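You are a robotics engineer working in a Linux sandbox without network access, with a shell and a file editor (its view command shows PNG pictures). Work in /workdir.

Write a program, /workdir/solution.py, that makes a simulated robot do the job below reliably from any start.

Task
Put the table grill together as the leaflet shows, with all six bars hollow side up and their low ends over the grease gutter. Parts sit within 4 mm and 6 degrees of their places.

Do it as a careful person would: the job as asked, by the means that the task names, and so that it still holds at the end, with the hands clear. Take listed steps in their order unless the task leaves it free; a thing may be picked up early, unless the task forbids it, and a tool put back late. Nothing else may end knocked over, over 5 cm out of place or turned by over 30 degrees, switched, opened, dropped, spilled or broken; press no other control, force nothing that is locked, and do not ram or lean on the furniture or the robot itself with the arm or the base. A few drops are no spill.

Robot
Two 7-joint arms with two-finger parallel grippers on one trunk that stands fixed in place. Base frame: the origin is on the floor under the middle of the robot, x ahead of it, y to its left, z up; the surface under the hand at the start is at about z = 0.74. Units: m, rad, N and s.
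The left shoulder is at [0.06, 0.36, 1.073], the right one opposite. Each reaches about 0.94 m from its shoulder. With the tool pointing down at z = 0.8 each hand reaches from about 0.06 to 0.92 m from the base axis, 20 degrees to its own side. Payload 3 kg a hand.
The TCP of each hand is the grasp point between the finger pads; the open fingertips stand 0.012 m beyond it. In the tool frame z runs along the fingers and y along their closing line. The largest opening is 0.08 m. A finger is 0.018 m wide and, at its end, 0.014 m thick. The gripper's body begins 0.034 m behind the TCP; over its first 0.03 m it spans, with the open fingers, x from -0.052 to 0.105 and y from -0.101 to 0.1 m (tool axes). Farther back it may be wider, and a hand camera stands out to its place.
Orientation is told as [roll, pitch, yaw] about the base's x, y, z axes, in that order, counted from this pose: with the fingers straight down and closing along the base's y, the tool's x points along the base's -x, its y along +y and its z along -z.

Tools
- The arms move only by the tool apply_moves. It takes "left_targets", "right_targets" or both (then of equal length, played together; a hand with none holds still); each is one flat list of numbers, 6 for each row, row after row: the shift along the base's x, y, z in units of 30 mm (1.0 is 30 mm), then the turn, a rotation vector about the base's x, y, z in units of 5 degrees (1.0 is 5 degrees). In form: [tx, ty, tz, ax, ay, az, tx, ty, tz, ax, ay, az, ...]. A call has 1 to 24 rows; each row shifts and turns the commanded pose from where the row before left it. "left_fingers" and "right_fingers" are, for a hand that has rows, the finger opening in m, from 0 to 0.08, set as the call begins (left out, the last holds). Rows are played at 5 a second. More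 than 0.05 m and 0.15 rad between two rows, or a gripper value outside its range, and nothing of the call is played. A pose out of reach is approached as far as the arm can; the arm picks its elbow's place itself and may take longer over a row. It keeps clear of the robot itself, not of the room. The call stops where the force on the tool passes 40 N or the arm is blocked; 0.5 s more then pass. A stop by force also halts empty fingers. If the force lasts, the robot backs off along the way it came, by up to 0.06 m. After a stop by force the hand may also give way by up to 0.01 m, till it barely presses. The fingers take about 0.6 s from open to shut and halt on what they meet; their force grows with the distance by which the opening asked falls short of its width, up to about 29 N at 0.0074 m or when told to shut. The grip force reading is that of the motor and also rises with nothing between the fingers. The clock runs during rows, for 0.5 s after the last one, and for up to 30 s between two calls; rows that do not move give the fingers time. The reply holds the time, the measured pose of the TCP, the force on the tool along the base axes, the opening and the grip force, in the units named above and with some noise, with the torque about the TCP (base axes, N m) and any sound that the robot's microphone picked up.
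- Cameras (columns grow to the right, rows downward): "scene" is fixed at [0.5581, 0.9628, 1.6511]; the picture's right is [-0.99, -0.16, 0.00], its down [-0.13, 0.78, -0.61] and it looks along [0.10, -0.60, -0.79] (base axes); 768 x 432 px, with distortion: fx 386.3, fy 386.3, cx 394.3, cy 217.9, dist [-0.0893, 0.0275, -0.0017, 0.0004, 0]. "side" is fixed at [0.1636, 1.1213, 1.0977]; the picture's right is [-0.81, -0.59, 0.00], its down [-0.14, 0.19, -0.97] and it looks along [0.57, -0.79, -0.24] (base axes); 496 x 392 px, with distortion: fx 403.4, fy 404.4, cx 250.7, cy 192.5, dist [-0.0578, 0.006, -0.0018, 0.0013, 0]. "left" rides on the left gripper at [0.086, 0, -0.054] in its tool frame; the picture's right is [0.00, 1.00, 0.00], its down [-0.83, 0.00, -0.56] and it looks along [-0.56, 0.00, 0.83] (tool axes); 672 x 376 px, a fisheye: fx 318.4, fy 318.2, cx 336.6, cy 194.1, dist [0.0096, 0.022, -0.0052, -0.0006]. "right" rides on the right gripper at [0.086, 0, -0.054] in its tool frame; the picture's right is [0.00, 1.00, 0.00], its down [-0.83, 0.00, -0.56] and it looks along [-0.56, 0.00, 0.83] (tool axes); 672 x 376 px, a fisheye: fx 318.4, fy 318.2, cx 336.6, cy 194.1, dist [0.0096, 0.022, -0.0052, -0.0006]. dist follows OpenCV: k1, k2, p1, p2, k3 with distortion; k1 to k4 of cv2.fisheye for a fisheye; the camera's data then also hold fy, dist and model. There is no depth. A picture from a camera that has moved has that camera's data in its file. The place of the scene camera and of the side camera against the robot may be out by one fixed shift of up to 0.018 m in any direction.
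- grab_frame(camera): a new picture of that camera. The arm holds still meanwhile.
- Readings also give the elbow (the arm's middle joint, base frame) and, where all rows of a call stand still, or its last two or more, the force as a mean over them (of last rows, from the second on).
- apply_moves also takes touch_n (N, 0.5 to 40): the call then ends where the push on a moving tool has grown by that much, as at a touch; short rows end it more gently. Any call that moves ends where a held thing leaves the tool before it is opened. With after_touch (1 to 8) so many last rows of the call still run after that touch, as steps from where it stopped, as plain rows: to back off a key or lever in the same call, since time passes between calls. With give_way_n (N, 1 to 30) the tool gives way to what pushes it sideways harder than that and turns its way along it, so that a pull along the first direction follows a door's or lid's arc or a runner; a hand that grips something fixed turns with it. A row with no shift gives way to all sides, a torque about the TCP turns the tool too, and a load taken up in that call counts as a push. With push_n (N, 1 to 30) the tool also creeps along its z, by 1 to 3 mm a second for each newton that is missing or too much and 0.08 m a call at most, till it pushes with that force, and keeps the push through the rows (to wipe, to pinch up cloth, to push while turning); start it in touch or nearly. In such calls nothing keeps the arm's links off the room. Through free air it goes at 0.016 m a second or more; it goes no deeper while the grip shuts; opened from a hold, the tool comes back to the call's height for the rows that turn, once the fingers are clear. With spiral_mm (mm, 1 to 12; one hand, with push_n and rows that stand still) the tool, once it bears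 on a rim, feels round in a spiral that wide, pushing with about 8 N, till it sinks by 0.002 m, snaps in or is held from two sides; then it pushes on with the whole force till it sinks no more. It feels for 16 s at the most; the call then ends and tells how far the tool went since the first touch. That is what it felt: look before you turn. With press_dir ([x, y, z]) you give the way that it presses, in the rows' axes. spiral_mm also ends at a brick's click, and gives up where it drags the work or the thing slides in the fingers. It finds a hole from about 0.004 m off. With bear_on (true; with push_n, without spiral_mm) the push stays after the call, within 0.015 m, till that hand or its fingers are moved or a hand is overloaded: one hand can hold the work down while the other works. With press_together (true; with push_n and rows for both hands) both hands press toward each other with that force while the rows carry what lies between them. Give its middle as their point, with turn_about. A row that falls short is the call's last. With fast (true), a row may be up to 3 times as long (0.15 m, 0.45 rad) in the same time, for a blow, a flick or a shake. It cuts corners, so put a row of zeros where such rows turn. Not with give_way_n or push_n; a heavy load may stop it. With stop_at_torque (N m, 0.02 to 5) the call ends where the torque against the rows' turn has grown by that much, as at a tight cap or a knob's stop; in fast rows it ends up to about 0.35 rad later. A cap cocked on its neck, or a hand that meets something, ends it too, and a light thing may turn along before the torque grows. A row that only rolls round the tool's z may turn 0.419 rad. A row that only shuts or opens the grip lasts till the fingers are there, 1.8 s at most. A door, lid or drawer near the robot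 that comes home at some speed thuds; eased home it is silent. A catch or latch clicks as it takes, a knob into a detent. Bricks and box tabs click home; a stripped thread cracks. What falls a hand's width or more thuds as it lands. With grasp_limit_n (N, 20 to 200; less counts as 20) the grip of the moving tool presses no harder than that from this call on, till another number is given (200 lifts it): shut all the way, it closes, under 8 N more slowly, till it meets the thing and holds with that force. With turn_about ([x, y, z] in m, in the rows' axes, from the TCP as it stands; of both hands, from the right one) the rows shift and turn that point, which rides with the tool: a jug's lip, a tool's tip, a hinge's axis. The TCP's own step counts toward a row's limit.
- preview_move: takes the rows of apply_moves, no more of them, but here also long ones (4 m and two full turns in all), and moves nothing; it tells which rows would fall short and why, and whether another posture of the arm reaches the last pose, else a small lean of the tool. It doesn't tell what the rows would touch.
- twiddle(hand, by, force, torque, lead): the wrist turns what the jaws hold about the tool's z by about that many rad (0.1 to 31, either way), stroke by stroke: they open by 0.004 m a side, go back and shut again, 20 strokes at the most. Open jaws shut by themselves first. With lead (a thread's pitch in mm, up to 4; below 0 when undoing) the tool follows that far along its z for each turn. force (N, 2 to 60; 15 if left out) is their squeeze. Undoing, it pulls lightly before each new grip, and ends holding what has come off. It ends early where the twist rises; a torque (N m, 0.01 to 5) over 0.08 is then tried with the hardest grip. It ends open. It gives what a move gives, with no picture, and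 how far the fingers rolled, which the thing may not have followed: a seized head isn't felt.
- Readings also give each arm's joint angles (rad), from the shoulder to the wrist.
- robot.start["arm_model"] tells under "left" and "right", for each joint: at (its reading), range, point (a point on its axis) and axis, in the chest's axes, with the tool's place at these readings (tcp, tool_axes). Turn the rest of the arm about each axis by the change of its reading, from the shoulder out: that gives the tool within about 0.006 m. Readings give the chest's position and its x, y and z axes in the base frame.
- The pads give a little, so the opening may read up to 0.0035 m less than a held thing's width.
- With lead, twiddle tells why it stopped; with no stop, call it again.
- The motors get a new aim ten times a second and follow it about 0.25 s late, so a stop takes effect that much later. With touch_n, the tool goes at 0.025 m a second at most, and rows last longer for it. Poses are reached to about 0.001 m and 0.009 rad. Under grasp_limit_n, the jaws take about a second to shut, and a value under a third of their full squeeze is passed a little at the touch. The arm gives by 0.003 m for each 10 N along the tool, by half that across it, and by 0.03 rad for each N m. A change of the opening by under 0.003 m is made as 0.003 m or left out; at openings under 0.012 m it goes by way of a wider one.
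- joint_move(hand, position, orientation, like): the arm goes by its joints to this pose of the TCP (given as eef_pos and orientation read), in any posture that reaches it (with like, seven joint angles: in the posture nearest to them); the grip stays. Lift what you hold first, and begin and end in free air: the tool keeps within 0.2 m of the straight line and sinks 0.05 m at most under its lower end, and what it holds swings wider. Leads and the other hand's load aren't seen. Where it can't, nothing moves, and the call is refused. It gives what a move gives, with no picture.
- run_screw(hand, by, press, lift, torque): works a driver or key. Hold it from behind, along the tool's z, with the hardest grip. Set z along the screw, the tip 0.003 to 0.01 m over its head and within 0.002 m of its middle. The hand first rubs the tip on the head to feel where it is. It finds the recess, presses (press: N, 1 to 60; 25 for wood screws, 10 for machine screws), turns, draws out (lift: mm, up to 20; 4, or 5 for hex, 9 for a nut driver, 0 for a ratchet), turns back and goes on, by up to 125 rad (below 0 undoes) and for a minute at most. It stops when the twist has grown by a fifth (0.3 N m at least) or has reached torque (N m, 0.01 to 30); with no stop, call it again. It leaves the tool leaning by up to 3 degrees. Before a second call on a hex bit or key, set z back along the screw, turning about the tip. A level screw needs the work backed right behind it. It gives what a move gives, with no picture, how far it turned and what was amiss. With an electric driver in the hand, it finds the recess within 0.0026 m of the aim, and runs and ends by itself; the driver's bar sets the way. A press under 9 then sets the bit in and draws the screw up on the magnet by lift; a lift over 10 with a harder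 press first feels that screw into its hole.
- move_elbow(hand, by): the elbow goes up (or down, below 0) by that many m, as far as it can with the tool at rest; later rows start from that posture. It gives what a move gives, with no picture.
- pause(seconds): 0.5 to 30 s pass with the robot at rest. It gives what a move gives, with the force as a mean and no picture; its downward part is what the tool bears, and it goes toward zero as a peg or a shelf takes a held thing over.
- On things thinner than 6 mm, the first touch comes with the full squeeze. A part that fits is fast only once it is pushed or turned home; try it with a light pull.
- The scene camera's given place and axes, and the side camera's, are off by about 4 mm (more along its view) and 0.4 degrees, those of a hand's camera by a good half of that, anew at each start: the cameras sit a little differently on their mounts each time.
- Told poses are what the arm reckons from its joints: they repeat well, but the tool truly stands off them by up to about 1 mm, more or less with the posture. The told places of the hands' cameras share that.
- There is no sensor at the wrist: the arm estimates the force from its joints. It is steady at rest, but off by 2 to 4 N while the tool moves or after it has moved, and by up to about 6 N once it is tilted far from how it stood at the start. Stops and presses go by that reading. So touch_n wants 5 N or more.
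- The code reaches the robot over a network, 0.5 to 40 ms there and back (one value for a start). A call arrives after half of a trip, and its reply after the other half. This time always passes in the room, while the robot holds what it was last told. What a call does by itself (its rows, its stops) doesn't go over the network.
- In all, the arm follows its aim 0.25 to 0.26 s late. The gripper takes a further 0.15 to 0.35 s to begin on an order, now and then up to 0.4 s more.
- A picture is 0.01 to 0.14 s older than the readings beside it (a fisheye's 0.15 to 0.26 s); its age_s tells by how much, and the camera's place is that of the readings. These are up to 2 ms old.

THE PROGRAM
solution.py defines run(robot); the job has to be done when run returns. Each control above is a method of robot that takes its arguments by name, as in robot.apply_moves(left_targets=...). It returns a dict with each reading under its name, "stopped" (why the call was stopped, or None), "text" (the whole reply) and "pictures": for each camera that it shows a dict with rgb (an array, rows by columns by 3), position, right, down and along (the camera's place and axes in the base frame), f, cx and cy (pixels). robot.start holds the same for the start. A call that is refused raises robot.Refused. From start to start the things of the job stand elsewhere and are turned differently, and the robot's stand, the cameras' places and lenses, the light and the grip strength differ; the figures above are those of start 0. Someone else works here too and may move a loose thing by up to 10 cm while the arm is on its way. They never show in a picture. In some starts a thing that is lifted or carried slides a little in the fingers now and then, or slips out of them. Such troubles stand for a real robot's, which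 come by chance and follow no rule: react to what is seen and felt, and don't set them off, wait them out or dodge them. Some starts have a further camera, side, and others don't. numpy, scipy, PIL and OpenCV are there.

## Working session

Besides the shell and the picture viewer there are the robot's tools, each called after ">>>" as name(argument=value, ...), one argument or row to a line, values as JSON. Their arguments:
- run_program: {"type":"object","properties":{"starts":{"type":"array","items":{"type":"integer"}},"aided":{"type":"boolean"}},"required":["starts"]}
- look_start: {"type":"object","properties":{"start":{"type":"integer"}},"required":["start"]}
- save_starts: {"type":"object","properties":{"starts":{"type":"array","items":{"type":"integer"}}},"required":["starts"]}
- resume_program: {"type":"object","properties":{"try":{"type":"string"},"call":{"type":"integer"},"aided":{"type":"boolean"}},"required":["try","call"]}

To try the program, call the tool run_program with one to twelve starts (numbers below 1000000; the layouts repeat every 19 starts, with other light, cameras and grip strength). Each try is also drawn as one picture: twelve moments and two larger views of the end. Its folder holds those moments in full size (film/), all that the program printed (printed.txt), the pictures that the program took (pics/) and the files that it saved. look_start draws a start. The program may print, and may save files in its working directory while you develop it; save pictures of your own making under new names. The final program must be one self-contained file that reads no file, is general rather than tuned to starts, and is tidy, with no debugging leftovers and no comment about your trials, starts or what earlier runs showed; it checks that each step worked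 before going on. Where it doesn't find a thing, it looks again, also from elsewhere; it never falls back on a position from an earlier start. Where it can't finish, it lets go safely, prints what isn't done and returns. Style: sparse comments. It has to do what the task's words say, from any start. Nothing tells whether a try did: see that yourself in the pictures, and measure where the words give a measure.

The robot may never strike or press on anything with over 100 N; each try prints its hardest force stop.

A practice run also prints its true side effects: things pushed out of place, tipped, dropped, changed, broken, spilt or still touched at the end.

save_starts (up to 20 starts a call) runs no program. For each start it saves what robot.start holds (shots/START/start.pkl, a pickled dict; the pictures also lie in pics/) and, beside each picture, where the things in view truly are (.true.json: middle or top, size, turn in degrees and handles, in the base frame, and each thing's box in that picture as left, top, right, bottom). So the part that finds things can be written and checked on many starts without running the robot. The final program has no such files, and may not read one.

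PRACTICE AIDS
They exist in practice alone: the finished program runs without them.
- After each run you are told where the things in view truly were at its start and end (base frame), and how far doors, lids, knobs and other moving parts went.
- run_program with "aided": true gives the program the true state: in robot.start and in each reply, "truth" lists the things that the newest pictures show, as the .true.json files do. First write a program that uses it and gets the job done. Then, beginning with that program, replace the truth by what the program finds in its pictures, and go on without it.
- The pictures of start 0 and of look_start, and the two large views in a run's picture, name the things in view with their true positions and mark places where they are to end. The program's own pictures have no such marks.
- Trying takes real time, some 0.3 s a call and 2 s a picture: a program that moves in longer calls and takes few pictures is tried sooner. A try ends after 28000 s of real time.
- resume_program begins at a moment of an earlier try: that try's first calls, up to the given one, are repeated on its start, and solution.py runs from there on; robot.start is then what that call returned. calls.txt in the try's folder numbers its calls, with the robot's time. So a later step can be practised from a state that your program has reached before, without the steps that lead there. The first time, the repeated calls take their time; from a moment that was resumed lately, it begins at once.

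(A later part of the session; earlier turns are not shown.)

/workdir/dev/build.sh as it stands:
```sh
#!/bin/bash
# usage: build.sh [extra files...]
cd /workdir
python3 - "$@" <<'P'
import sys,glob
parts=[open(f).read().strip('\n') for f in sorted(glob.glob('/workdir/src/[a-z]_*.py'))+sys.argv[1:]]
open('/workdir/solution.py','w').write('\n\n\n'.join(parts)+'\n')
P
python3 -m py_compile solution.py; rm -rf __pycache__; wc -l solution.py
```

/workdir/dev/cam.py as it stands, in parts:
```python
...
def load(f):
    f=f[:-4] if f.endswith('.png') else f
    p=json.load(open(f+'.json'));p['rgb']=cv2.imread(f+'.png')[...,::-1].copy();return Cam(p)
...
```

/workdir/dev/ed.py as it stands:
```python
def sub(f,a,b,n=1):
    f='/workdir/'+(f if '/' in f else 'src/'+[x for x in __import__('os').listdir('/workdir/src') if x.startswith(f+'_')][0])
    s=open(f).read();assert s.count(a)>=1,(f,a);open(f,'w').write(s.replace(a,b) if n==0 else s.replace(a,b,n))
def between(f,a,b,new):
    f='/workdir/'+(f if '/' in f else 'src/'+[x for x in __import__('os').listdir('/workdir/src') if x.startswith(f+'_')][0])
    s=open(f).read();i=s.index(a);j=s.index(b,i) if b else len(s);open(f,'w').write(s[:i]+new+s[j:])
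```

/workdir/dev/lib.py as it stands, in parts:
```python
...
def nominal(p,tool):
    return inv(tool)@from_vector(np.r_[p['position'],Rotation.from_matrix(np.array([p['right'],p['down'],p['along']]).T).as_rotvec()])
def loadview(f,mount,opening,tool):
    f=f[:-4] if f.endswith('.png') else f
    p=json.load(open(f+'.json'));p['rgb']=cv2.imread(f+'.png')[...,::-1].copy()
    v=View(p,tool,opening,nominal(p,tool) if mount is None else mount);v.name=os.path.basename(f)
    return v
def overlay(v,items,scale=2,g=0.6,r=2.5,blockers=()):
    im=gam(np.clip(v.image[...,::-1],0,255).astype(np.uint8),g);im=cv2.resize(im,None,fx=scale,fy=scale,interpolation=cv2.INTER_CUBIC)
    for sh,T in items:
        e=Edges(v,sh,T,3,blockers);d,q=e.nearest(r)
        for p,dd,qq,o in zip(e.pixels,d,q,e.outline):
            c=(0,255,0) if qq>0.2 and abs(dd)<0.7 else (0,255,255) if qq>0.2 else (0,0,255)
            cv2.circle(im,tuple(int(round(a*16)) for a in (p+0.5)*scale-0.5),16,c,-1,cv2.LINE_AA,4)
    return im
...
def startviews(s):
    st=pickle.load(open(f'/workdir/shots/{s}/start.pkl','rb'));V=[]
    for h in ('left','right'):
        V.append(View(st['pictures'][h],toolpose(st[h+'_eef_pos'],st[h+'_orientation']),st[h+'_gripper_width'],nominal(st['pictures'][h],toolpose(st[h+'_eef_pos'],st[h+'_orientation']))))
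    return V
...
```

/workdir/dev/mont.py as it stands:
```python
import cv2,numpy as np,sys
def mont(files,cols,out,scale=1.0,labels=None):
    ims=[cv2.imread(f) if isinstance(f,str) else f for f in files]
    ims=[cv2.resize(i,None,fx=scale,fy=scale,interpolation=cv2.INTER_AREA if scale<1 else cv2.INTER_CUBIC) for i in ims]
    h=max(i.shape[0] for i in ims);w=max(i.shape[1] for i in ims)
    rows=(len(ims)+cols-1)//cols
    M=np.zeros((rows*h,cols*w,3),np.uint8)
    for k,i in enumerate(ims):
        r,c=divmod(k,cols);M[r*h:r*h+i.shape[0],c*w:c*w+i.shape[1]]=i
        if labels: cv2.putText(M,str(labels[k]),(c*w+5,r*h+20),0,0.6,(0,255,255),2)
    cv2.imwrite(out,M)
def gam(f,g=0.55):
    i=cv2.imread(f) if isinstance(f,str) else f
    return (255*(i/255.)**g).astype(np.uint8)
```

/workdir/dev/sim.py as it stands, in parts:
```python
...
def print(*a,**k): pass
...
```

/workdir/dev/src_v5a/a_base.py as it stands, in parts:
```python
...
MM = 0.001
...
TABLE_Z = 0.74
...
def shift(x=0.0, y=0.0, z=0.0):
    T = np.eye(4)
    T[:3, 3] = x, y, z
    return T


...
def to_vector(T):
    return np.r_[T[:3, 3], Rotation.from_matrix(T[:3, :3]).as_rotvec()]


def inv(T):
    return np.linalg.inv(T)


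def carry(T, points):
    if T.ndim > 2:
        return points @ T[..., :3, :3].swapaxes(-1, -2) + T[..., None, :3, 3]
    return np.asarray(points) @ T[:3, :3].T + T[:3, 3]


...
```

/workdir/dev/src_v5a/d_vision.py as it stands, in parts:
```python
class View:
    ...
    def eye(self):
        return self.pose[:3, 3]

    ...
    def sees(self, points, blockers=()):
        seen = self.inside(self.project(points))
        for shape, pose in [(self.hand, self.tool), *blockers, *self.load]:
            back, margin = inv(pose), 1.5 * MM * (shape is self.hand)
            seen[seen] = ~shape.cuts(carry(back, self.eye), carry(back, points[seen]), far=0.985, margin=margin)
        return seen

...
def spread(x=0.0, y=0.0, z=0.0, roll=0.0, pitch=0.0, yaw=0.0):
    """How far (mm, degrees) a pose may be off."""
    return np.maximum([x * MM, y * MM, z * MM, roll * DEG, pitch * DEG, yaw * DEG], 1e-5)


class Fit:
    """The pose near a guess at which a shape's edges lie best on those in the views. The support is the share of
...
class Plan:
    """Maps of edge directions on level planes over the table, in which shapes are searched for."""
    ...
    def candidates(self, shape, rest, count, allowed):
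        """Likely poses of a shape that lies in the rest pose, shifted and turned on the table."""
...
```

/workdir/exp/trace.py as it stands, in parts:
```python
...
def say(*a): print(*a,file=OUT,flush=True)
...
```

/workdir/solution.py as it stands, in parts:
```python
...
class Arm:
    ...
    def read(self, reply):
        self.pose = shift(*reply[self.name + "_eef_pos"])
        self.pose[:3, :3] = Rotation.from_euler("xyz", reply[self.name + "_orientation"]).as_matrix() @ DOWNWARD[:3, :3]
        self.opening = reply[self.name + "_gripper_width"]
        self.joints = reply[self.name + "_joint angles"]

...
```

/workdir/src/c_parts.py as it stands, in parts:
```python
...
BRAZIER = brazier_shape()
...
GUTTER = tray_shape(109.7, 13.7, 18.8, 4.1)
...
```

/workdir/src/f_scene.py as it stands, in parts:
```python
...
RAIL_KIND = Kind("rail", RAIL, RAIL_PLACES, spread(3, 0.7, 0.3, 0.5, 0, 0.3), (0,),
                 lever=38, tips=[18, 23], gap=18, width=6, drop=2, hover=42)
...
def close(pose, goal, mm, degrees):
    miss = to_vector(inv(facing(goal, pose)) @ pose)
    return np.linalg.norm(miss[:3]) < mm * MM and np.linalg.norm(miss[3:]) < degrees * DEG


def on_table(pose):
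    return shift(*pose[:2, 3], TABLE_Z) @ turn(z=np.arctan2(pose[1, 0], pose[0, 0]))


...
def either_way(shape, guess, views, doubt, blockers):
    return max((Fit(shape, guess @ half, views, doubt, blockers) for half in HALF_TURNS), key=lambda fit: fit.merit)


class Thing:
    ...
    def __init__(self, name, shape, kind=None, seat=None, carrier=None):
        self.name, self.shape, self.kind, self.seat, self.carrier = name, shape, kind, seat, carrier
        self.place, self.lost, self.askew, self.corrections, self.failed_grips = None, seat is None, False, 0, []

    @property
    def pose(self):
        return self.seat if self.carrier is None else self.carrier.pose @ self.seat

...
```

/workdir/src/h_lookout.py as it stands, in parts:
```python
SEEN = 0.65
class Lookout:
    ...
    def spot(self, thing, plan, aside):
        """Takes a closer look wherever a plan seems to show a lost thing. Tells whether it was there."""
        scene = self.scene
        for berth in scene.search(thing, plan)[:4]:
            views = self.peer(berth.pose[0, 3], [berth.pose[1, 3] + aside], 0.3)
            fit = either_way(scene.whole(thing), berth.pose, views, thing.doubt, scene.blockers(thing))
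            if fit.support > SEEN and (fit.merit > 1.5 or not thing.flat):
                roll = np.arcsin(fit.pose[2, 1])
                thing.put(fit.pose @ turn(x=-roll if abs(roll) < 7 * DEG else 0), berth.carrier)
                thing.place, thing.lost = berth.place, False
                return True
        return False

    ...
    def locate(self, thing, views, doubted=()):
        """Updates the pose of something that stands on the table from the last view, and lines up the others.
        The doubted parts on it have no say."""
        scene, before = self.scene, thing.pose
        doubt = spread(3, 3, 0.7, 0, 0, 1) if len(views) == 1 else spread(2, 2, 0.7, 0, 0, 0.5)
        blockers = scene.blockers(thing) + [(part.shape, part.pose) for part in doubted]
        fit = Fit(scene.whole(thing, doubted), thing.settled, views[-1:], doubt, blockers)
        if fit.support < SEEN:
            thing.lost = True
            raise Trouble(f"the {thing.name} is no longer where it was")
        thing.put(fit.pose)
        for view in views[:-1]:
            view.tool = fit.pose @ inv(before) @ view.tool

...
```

```bash
cd /workdir/dev && python3 - <<'P'
from mont import *
d='/workdir/runs/054_start331/pics/'
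import glob
fs=[f for n in ('031','034','037','040','042','044','047','050','052') for f in glob.glob(d+n+'_*.png')]
mont(fs,3,'m1.png',0.75,[f[-12:] for f in fs])
P
grep -n "331" end050.txt | head -2; cat lib.py | head -70
```

```text
import sys,json,glob,re,pickle,os,time
src=''.join(open(f).read() for f in sorted(glob.glob('/workdir/src/[a-z]_*.py')))
exec(compile(src,'all_src','exec'),globals())
from mont import mont,gam
RAIL_SET = joined([(RAIL_STAND, np.eye(4))] + [(RAIL, seat) for seat in RAIL_SEATS])
BAR_SET = joined([(BAR_STAND, np.eye(4))] + [(BAR, seat) for seat in BAR_SEATS])
def yaw_of(T): return np.arctan2(T[1, 0], T[0, 0])
NOM=None
def nominal(p,tool):
    return inv(tool)@from_vector(np.r_[p['position'],Rotation.from_matrix(np.array([p['right'],p['down'],p['along']]).T).as_rotvec()])
def loadview(f,mount,opening,tool):
    f=f[:-4] if f.endswith('.png') else f
    p=json.load(open(f+'.json'));p['rgb']=cv2.imread(f+'.png')[...,::-1].copy()
    v=View(p,tool,opening,nominal(p,tool) if mount is None else mount);v.name=os.path.basename(f)
    return v
def overlay(v,items,scale=2,g=0.6,r=2.5,blockers=()):
    im=gam(np.clip(v.image[...,::-1],0,255).astype(np.uint8),g);im=cv2.resize(im,None,fx=scale,fy=scale,interpolation=cv2.INTER_CUBIC)
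    for sh,T in items:
        e=Edges(v,sh,T,3,blockers);d,q=e.nearest(r)
        for p,dd,qq,o in zip(e.pixels,d,q,e.outline):
            c=(0,255,0) if qq>0.2 and abs(dd)<0.7 else (0,255,255) if qq>0.2 else (0,0,255)
            cv2.circle(im,tuple(int(round(a*16)) for a in (p+0.5)*scale-0.5),16,c,-1,cv2.LINE_AA,4)
    return im
def tpose(c,yaw,z=0.74): return shift(c[0],c[1],z)@turn(z=yaw*DEG)
def toolpose(pos,ori):
    T=shift(*pos);T[:3,:3]=Rotation.from_euler('xyz',ori).as_matrix()@DOWNWARD[:3,:3];return T
def startviews(s):
    st=pickle.load(open(f'/workdir/shots/{s}/start.pkl','rb'));V=[]
    for h in ('left','right'):
        V.append(View(st['pictures'][h],toolpose(st[h+'_eef_pos'],st[h+'_orientation']),st[h+'_gripper_width'],nominal(st['pictures'][h],toolpose(st[h+'_eef_pos'],st[h+'_orientation']))))
    return V
def truth(s):
    out=[]
    for f in glob.glob(f'/workdir/shots/{s}/pics/*.true.json'):
        for t in json.load(open(f))['things']:
            if not any(o['name']==t['name'] and o['centre']==t['centre'] for o in out): out.append(t)
    return out
def layout(s):
    T=truth(s);g=lambda n:[t for t in T if t['name']==n];L={}
    t=g('table brazier')[0];L['brazier']=tpose(t['centre'],t['yaw'])@shift(y=0.018)
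    t=g('coal pan')[0];L['pan']=tpose(t['centre'],t['yaw'])
    t=g('grease gutter')[0];L['gutter']=tpose(t['centre'],t['yaw'])
    r=g('notched rail');L['rails']=tpose(np.mean([t['centre'] for t in r],0),r[0]['yaw'])
    r=g('grill bar');L['bars']=tpose(np.mean([t['centre'] for t in r],0),r[0]['yaw']+90)
    return L
def perr(A,B,sym=True):
    d=to_vector(inv(B)@A);y=wrap(yaw_of(A)-yaw_of(B))
    if sym: y=wrap(2*y)/2
    return np.r_[(A[:3,3]-B[:3,3])/MM,y/DEG]
class FakeRobot:
    def __init__(s,n): s.start=pickle.load(open(f'/workdir/shots/{n}/start.pkl','rb'))
EDGE={4:.57,5:.57,9:.57,10:.57,7:.62}
def mkscene(front,*poses):
    S=Scene();S.front=front
    for t,p in zip([t for t in S.things if t.lost],poses): t.seat=p;t.lost=False
    return S
def loadscene(s,arm):
    S=Scene();S.front=s['front'] and tuple(s['front']);T=list(S.things)
    if not s.get('v'): T[1],T[2]=T[2],T[1]
    for t,d in zip(T,s['things']):
        c=d['carrier'];t.seat=d['seat'] and np.array(d['seat']);t.place=d['place'];t.lost=d['lost']
        if d.get('flat'): t.become(FLAT_KIND)
        t.carrier=None if c is None else arm(c) if isinstance(c,str) else T[c]
    return S
def truescene(s):
    L=layout(s);return mkscene((EDGE.get(s,.52),0),L['brazier'],L['bars'],L['rails'],L['pan'],L['gutter'])
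def runviews(d,recal=False):
    d=glob.glob('/workdir/runs/'+d+'*')[0];log=json.load(open(d+'/log.json'))
    F=[f for f in sorted(glob.glob(d+'/pics/*.png')) if re.search(r'_(left|right)\.png',f) and not os.path.basename(f).startswith('000')]
    last={l['arm']:np.array(l['mount']) for l in log}
```

View /workdir/dev/m1.png

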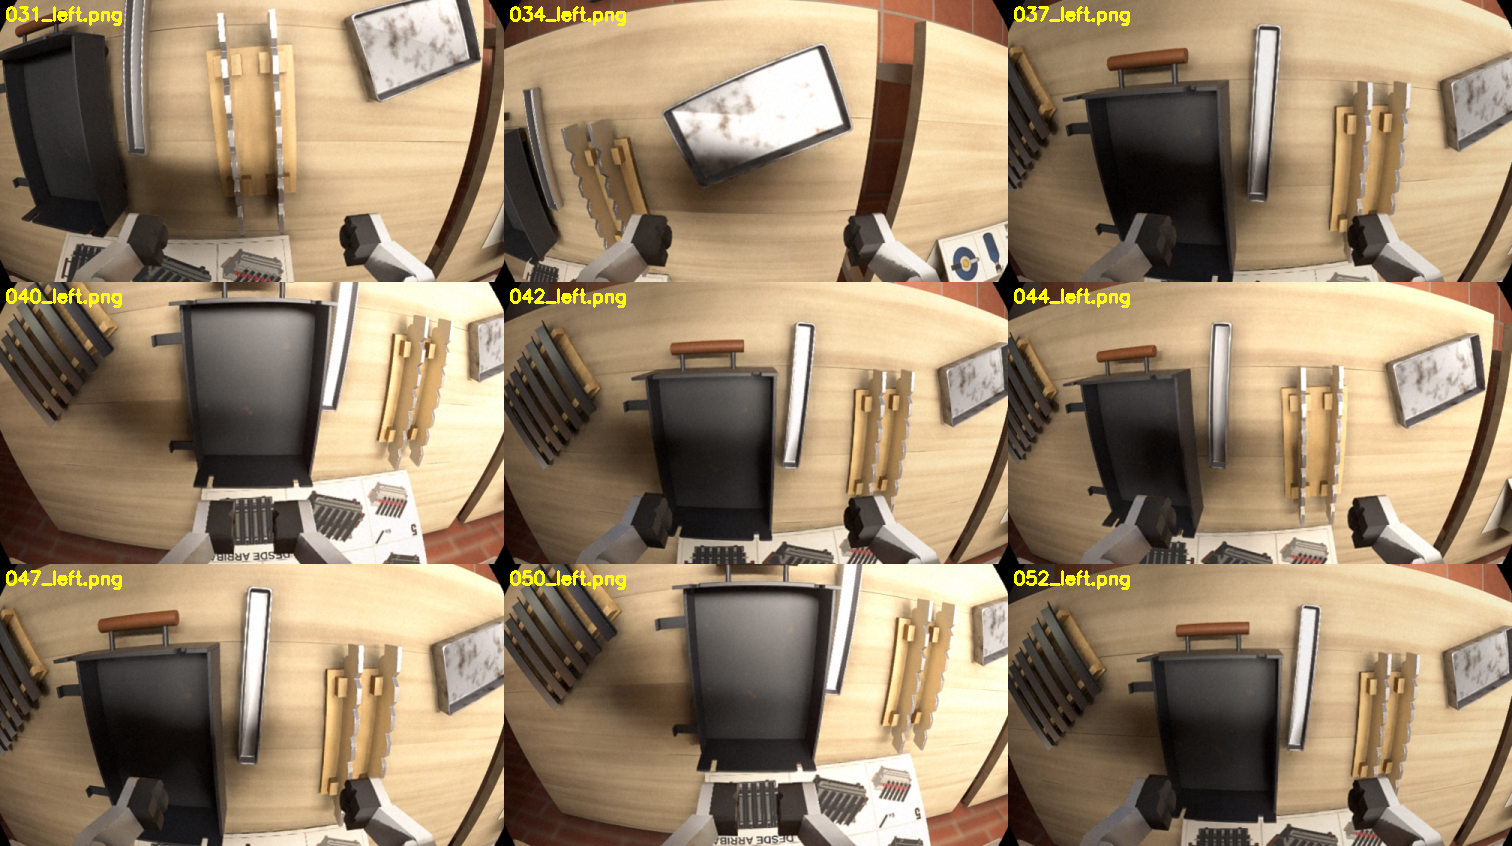

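```bash
cd /workdir/dev && cat > t64.py <<'P'
from lib import *
d='/workdir/runs/054_start331/pics/'
p=json.load(open(d+'000_left.json'))
st=startviews(0)[0];mount=st.mount
def lv(n,opening):
    p=json.load(open(d+n+'_left.json'));cam=nominal(p,np.eye(4));return loadview(d+n+'_left.png',mount,opening,cam@inv(mount))
V={n:lv(n,o) for n,o in (('037',.08),('040',.016),('050',.016),('060',.016),('070',.016),('080',.016),('042',.08),('044',.08))}
plan=Plan([V['042'],V['044']],(0.5,-0.1),(1.0,0.6))
B=max((either_way(BRAZIER,c,[V['042']],spread(4,4,.7,0,0,1.5),()) for c in plan.candidates(BRAZIER,shift(z=TABLE_Z),4,lambda p:True)),key=lambda f:f.merit)
G=max((either_way(GUTTER,c,[V['037']],spread(4,4,.7,0,0,1.5),()) for c in plan.candidates(GUTTER,shift(z=TABLE_Z),6,lambda p:True)),key=lambda f:f.merit)
print(B.support,G.support,G.pose[:3,3])
ims=[]
for n in ('040','050','060','070','080'):
    v=V[n];bl=[(BRAZIER,B.pose)];pts=carry(G.pose,GUTTER.points)
    f=Fit(GUTTER,on_table(G.pose),[v],spread(3,3,.7,0,0,1),bl)
    print(n,v.sees(pts).mean().round(2),v.sees(pts,bl).mean().round(2),round(f.support,2),round(f.count),(to_vector(inv(G.pose)@f.pose)[:3]/MM).round(1))
    ims.append(overlay(v,[(GUTTER,f.pose)],3,blockers=bl)[:600,1100:1600])
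mont(ims[:3],3,'m1.png')
P
OMP_NUM_THREADS=1 python3 t64.py
```

```text
0.9483165871646401 0.8773691914583507 [0.712 0.341 0.74 ]
040 0.79 0.62 0.57 122 [-2.   0.1 -0.3]
050 0.79 0.62 0.57 123 [-1.9 -0.4 -0.3]
060 0.79 0.62 0.58 124 [-1.6 -0.1 -0.3]
070 0.79 0.62 0.61 122 [-1.9  0.1 -0.3]
080 0.79 0.62 0.62 127 [-2.1  0.3 -0.3]
```

View /workdir/dev/m1.png

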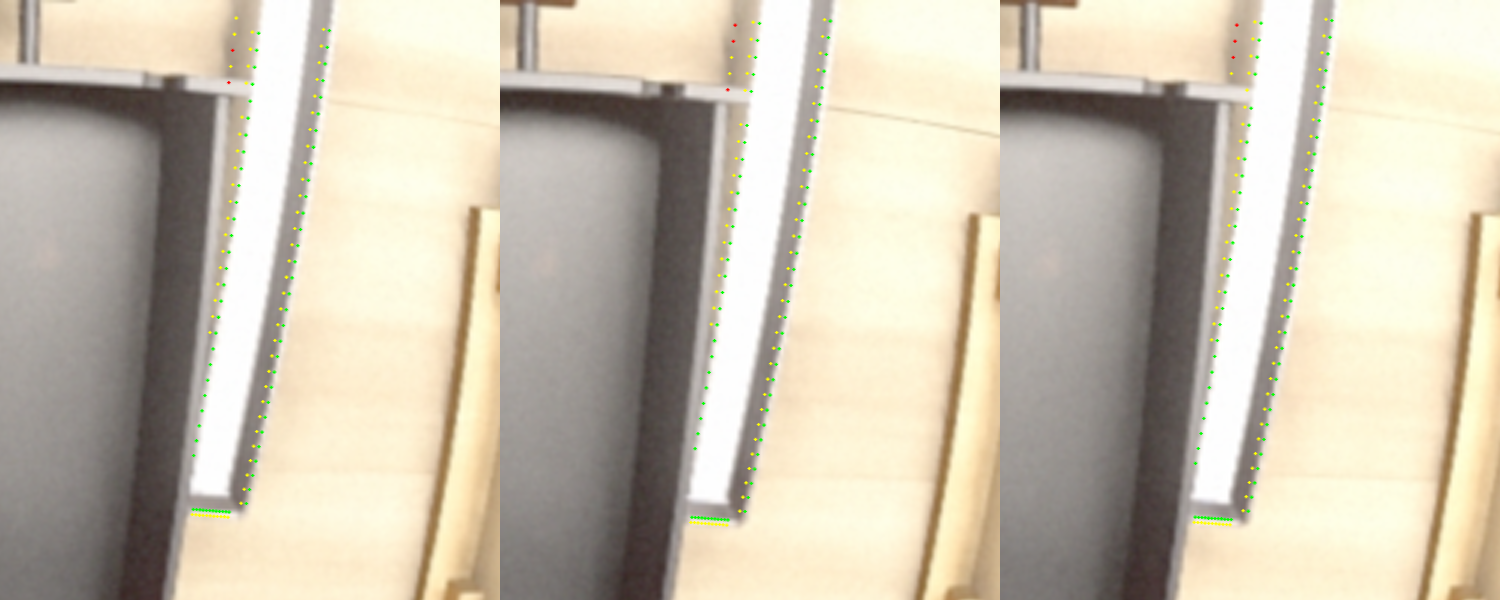

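```bash
cd /workdir/dev && python3 - <<'P'
from ed import *
sub('h','''        The doubted parts on it have no say."""''','''        The doubted parts on it have no say. Less is asked where it was missed before and then found again."""''')
sub('h','''        if fit.support < SEEN:
            thing.lost = True
''','''        if fit.support < SEEN - 0.1 * sum(close(before, pose, 4, 2) for pose in thing.missed_at[-2:]):
            thing.lost = True
            thing.missed_at.append(before)
''')
sub('f','''        self.place, self.lost, self.askew, self.corrections, self.failed_grips = None, seat is None, False, 0, []
''','''        self.place, self.lost, self.askew, self.corrections = None, seat is None, False, 0
        self.failed_grips, self.missed_at = [], []
''')
sub('h','''            if fit.support > SEEN and (fit.merit > 1.5 or not thing.flat):
''','''            if fit.support > (0.76 if thing.kind is RAIL_KIND else SEEN) and (fit.merit > 1.5 or not thing.flat):
''')
sub('h','''        """Takes a closer look wherever a plan seems to show a lost thing. Tells whether it was there."""''',
'''        """Takes a closer look wherever a plan seems to show a lost thing. Tells whether it was there.
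        More is asked of a rail, whose notches fit nearly as well a step further on."""''')
P
sed -n 1,200p sim.py
```

```text
from lib import *
class Sim(Job):
    def __init__(s,n,seed,target):
        super().__init__(FakeRobot(n));s.n=n;s.rng=np.random.default_rng(seed);s.target=target;s.out=[];s.skip=s.rng.integers(0,2)*(target=='brazier')
    def survey(s):
        s.scene=truescene(s.n);s.overview=True
        for t in s.scene.things:
            if t.carrier is None: t.put(shift(*s.rng.normal(size=2)*0.001)@t.pose)
    def use(s,a): pass
    def put_back(s,p): s.out.append('BACK');p.seat,p.carrier=s.origin.seat,s.origin.carrier;p.lost=True
    def check_hold(s,a,p): pass
    def find(s,t): t.lost=False
    def inspect(s,a,p): pass
    def near(s,t):
        S=s.scene
        if t is None or t.name!=s.target: return
        if s.skip: s.skip-=1;return
        s.target=None
        O=joined([(o.shape,o.pose) for o in S.things if o is not t and o.carrier is not t and not o.held]);pts=S.whole(t).cloud[::5]
        for _ in range(200):
            a=s.rng.uniform(0,7);d=s.rng.uniform(0.05,0.1);T=shift(d*np.cos(a),d*np.sin(a))@t.pose@turn(z=s.rng.uniform(-10,10)*DEG)
            far=lambda T:min(np.linalg.norm((T[:2,3]-x.shoulder[:2])) for x in s.arms);P=carry(T,pts)
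            if S.inside_edge(P)>0.01 and S.inside_edge(P[:,None]).max()<0.5 and not (np.abs(O.in_boxes(P))<O.halves[:,None]+0.004).all(2).any():
                s.out.append('[%s %+.0f %+.0f r%.0f]'%(t.name,*(T-t.pose)[:2,3]*100,far(T)*100));t.put(T);t.lost=True;raise Trouble('moved')
    def pick(s,arm,part,grip,goal):
        s.near(part.carrier or part)
        s.origin,s.goal,s.grip=Berth(part.seat,part.carrier),goal,grip
        arm.pose=part.pose@grip;part.carrier,part.seat=arm,inv(grip)
    def place(s,arm,part,b):
        s.near(b.carrier)
        if part.kind is not BAR_KIND: s.out.append(f'{part.name[0]}{"-" if b.place is None else b.place}{arm.name[0].upper()}')
        part.seat,part.carrier,part.place=b.seat,b.carrier,b.place
    def drag(s,arm,grip,goal):
        B=s.scene.brazier;s.near(B);s.drags+=1;s.out.append('drag%s(%.0f,%.0f)'%(arm.name[0].upper(),*(goal-B.pose)[:2,3]*100))
        B.put(shift(*s.rng.normal(size=2)*0.002)@goal@turn(z=s.rng.normal()*1.5*DEG))
    def draw_out(s,g,arm,dip,way):
        s.near(g);s.drags+=1;s.out.append('pull%s(%.0f,%.0f)'%(arm.name[0].upper(),*way[:2,3]*100));g.put(shift(*s.rng.normal(size=2)*0.003)@way@g.pose@turn(z=s.rng.normal()*1.5*DEG))
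_p=print
def print(*a,**k): pass
import lib;lib.print=print
def one(target,n,seed):
    j=Sim(n,seed*100+n,target);t0=time.time()
    try: j.work();r='ok'
    except Stuck as e: r='FAIL '+str(e)
    _p(f'{target}:{n}:{seed}',r,' '.join(j.out),'%.0fs'%(time.time()-t0),flush=True);return j
if __name__=='__main__':
    if ':' in sys.argv[1]:
        for a in sys.argv[1:]: t,n,seed=a.split(':');one(t,int(n),int(seed))
    else:
        for seed in map(int,sys.argv[2].split(',')):
            for target in sys.argv[1].split(','):
                for n in range(19): one(target,n,seed)
```

```bash
cd /workdir/dev && export OMP_NUM_THREADS=1 && (timeout 560 python3 sim.py none,gutter 1 > o1.txt 2>&1 & timeout 560 python3 sim.py pan,brazier 1 > o2.txt 2>&1; wait); cat o1.txt o2.txt | awk '{print $2}' | sort | uniq -c; grep -h -v " ok " o1.txt o2.txt | head; grep -h pull o1.txt o2.txt
```

```text
     76 ok
gutter:14:1 ok c0L r1L r0L [gutter +8 +1 r61] pullR(-6,1) g0R 10s
```

```bash
cd /workdir && dev/build.sh && awk 'length>120{print FILENAME": "FNR}' solution.py; python3 - <<'P'
import ast,re,collections
s=open('/workdir/solution.py').read();t=ast.parse(s)
names=collections.Counter(re.findall(r'[A-Za-z_]\w*',s))
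for n in ast.walk(t):
    if isinstance(n,(ast.FunctionDef,ast.ClassDef)) and names[n.name]<2: print('unused',n.name)
    if isinstance(n,ast.Name) and isinstance(n.ctx,ast.Store) and names[n.id]<2: print('unused',n.id)
    if isinstance(n,ast.Attribute) and isinstance(n.ctx,ast.Store) and names[n.attr]<2: print('unused attr',n.attr)
P
cp solution.py dev/final_v5.py; rm -rf dev/src_v5; cp -r src dev/src_v5; cat dev/grade2.py; head -c 700 dev/end050.txt
```

```text
1684 solution.py
unused run
"""grade2.py FILE: lines 'start: brazier x y yaw | pan x y z yaw | gutter ... | rails ... | bars ...' in mm, degrees"""
import sys,numpy as np
for line in open(sys.argv[1]):
    if not line.strip(): continue
    s,rest=line.split(':');G=[np.array(g.split(),float) for g in rest.split('|')]
    b=G[0];pan,gut,rails,bars=(g.reshape(-1,4) for g in G[1:])
    # the yaw is told to 1 degree only: take the value within that rounding which the rails and bars agree with
    def errs(yaw):
        a=np.radians(yaw);R=np.array([[np.cos(a),np.sin(a)],[-np.sin(a),np.cos(a)]])
        loc=lambda t:np.r_[R@(t[:2]-b[:2])-[0,18],t[2]]
        E={'pan':[loc(pan[0])-[0,0,778]],'gut':[loc(gut[0])-[0,-99.5,808]],'rail':[loc(t)-([0,60,831] if loc(t)[1]>0 else [0,-60,823]) for t in rails]}
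        E['bar']=[v-[x,-12,846] for v,x in zip(sorted((loc(t) for t in bars),key=lambda v:v[0]),np.linspace(-90,90,6))]
        return E
    worst=lambda E:max(np.linalg.norm(e) for v in E.values() for e in v)
    E=errs(b[2]);W=[worst(errs(b[2]+d)) for d in np.linspace(-.5,.5,11)]
    yaws=np.r_[pan[:,3],gut[:,3],rails[:,3],bars[:,3]];dy=np.abs((yaws-b[2]+90)%180-90).max()
    print(s,'n',len(rails),len(bars),'worst %.1f mm (%.1f-%.1f)'%(worst(E),min(W),max(W)),'yaw %.0f'%dy,{k:round(float(max(np.linalg.norm(e) for e in v)),1) for k,v in E.items()})
316: 745 245 -93 | 763 245 778 87 | 664 248 808 -93 | 703 247 823 -93 823 241 831 -93 | 754 335 846 -93 749 227 846 -93 748 191 846 -93 751 263 846 -93 753 299 846 -93 746 155 846 -93
317: 740 85 -87 | 758 87 778 94 | 659 82 808 -87 | 818 90 831 -87 698 84 823 -87 | 742 140 846 -87 740 176 846 -87 747 32 846 -87 746 68 846 -87 743 104 846 -87 750 -4 846 -87
319: 768 149 -179 | 769 131 778 -179 | 767 230 808 -179 | 770 71 831 2 767 191 823 2 | 822 144 846 -179 750 143 846 -179 786 145 846 -179 858 147 846 -179 678 140 846 1 714 142 846 1
320: 611 254 -87 | 629 255 778 -87 | 529 250 808 93 | 569 253 823 -87 689 258 831 -88 | 612 344 846 -88 614 308 846 -88 616 273 846 -88 617 237 846 -88 619 2
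```

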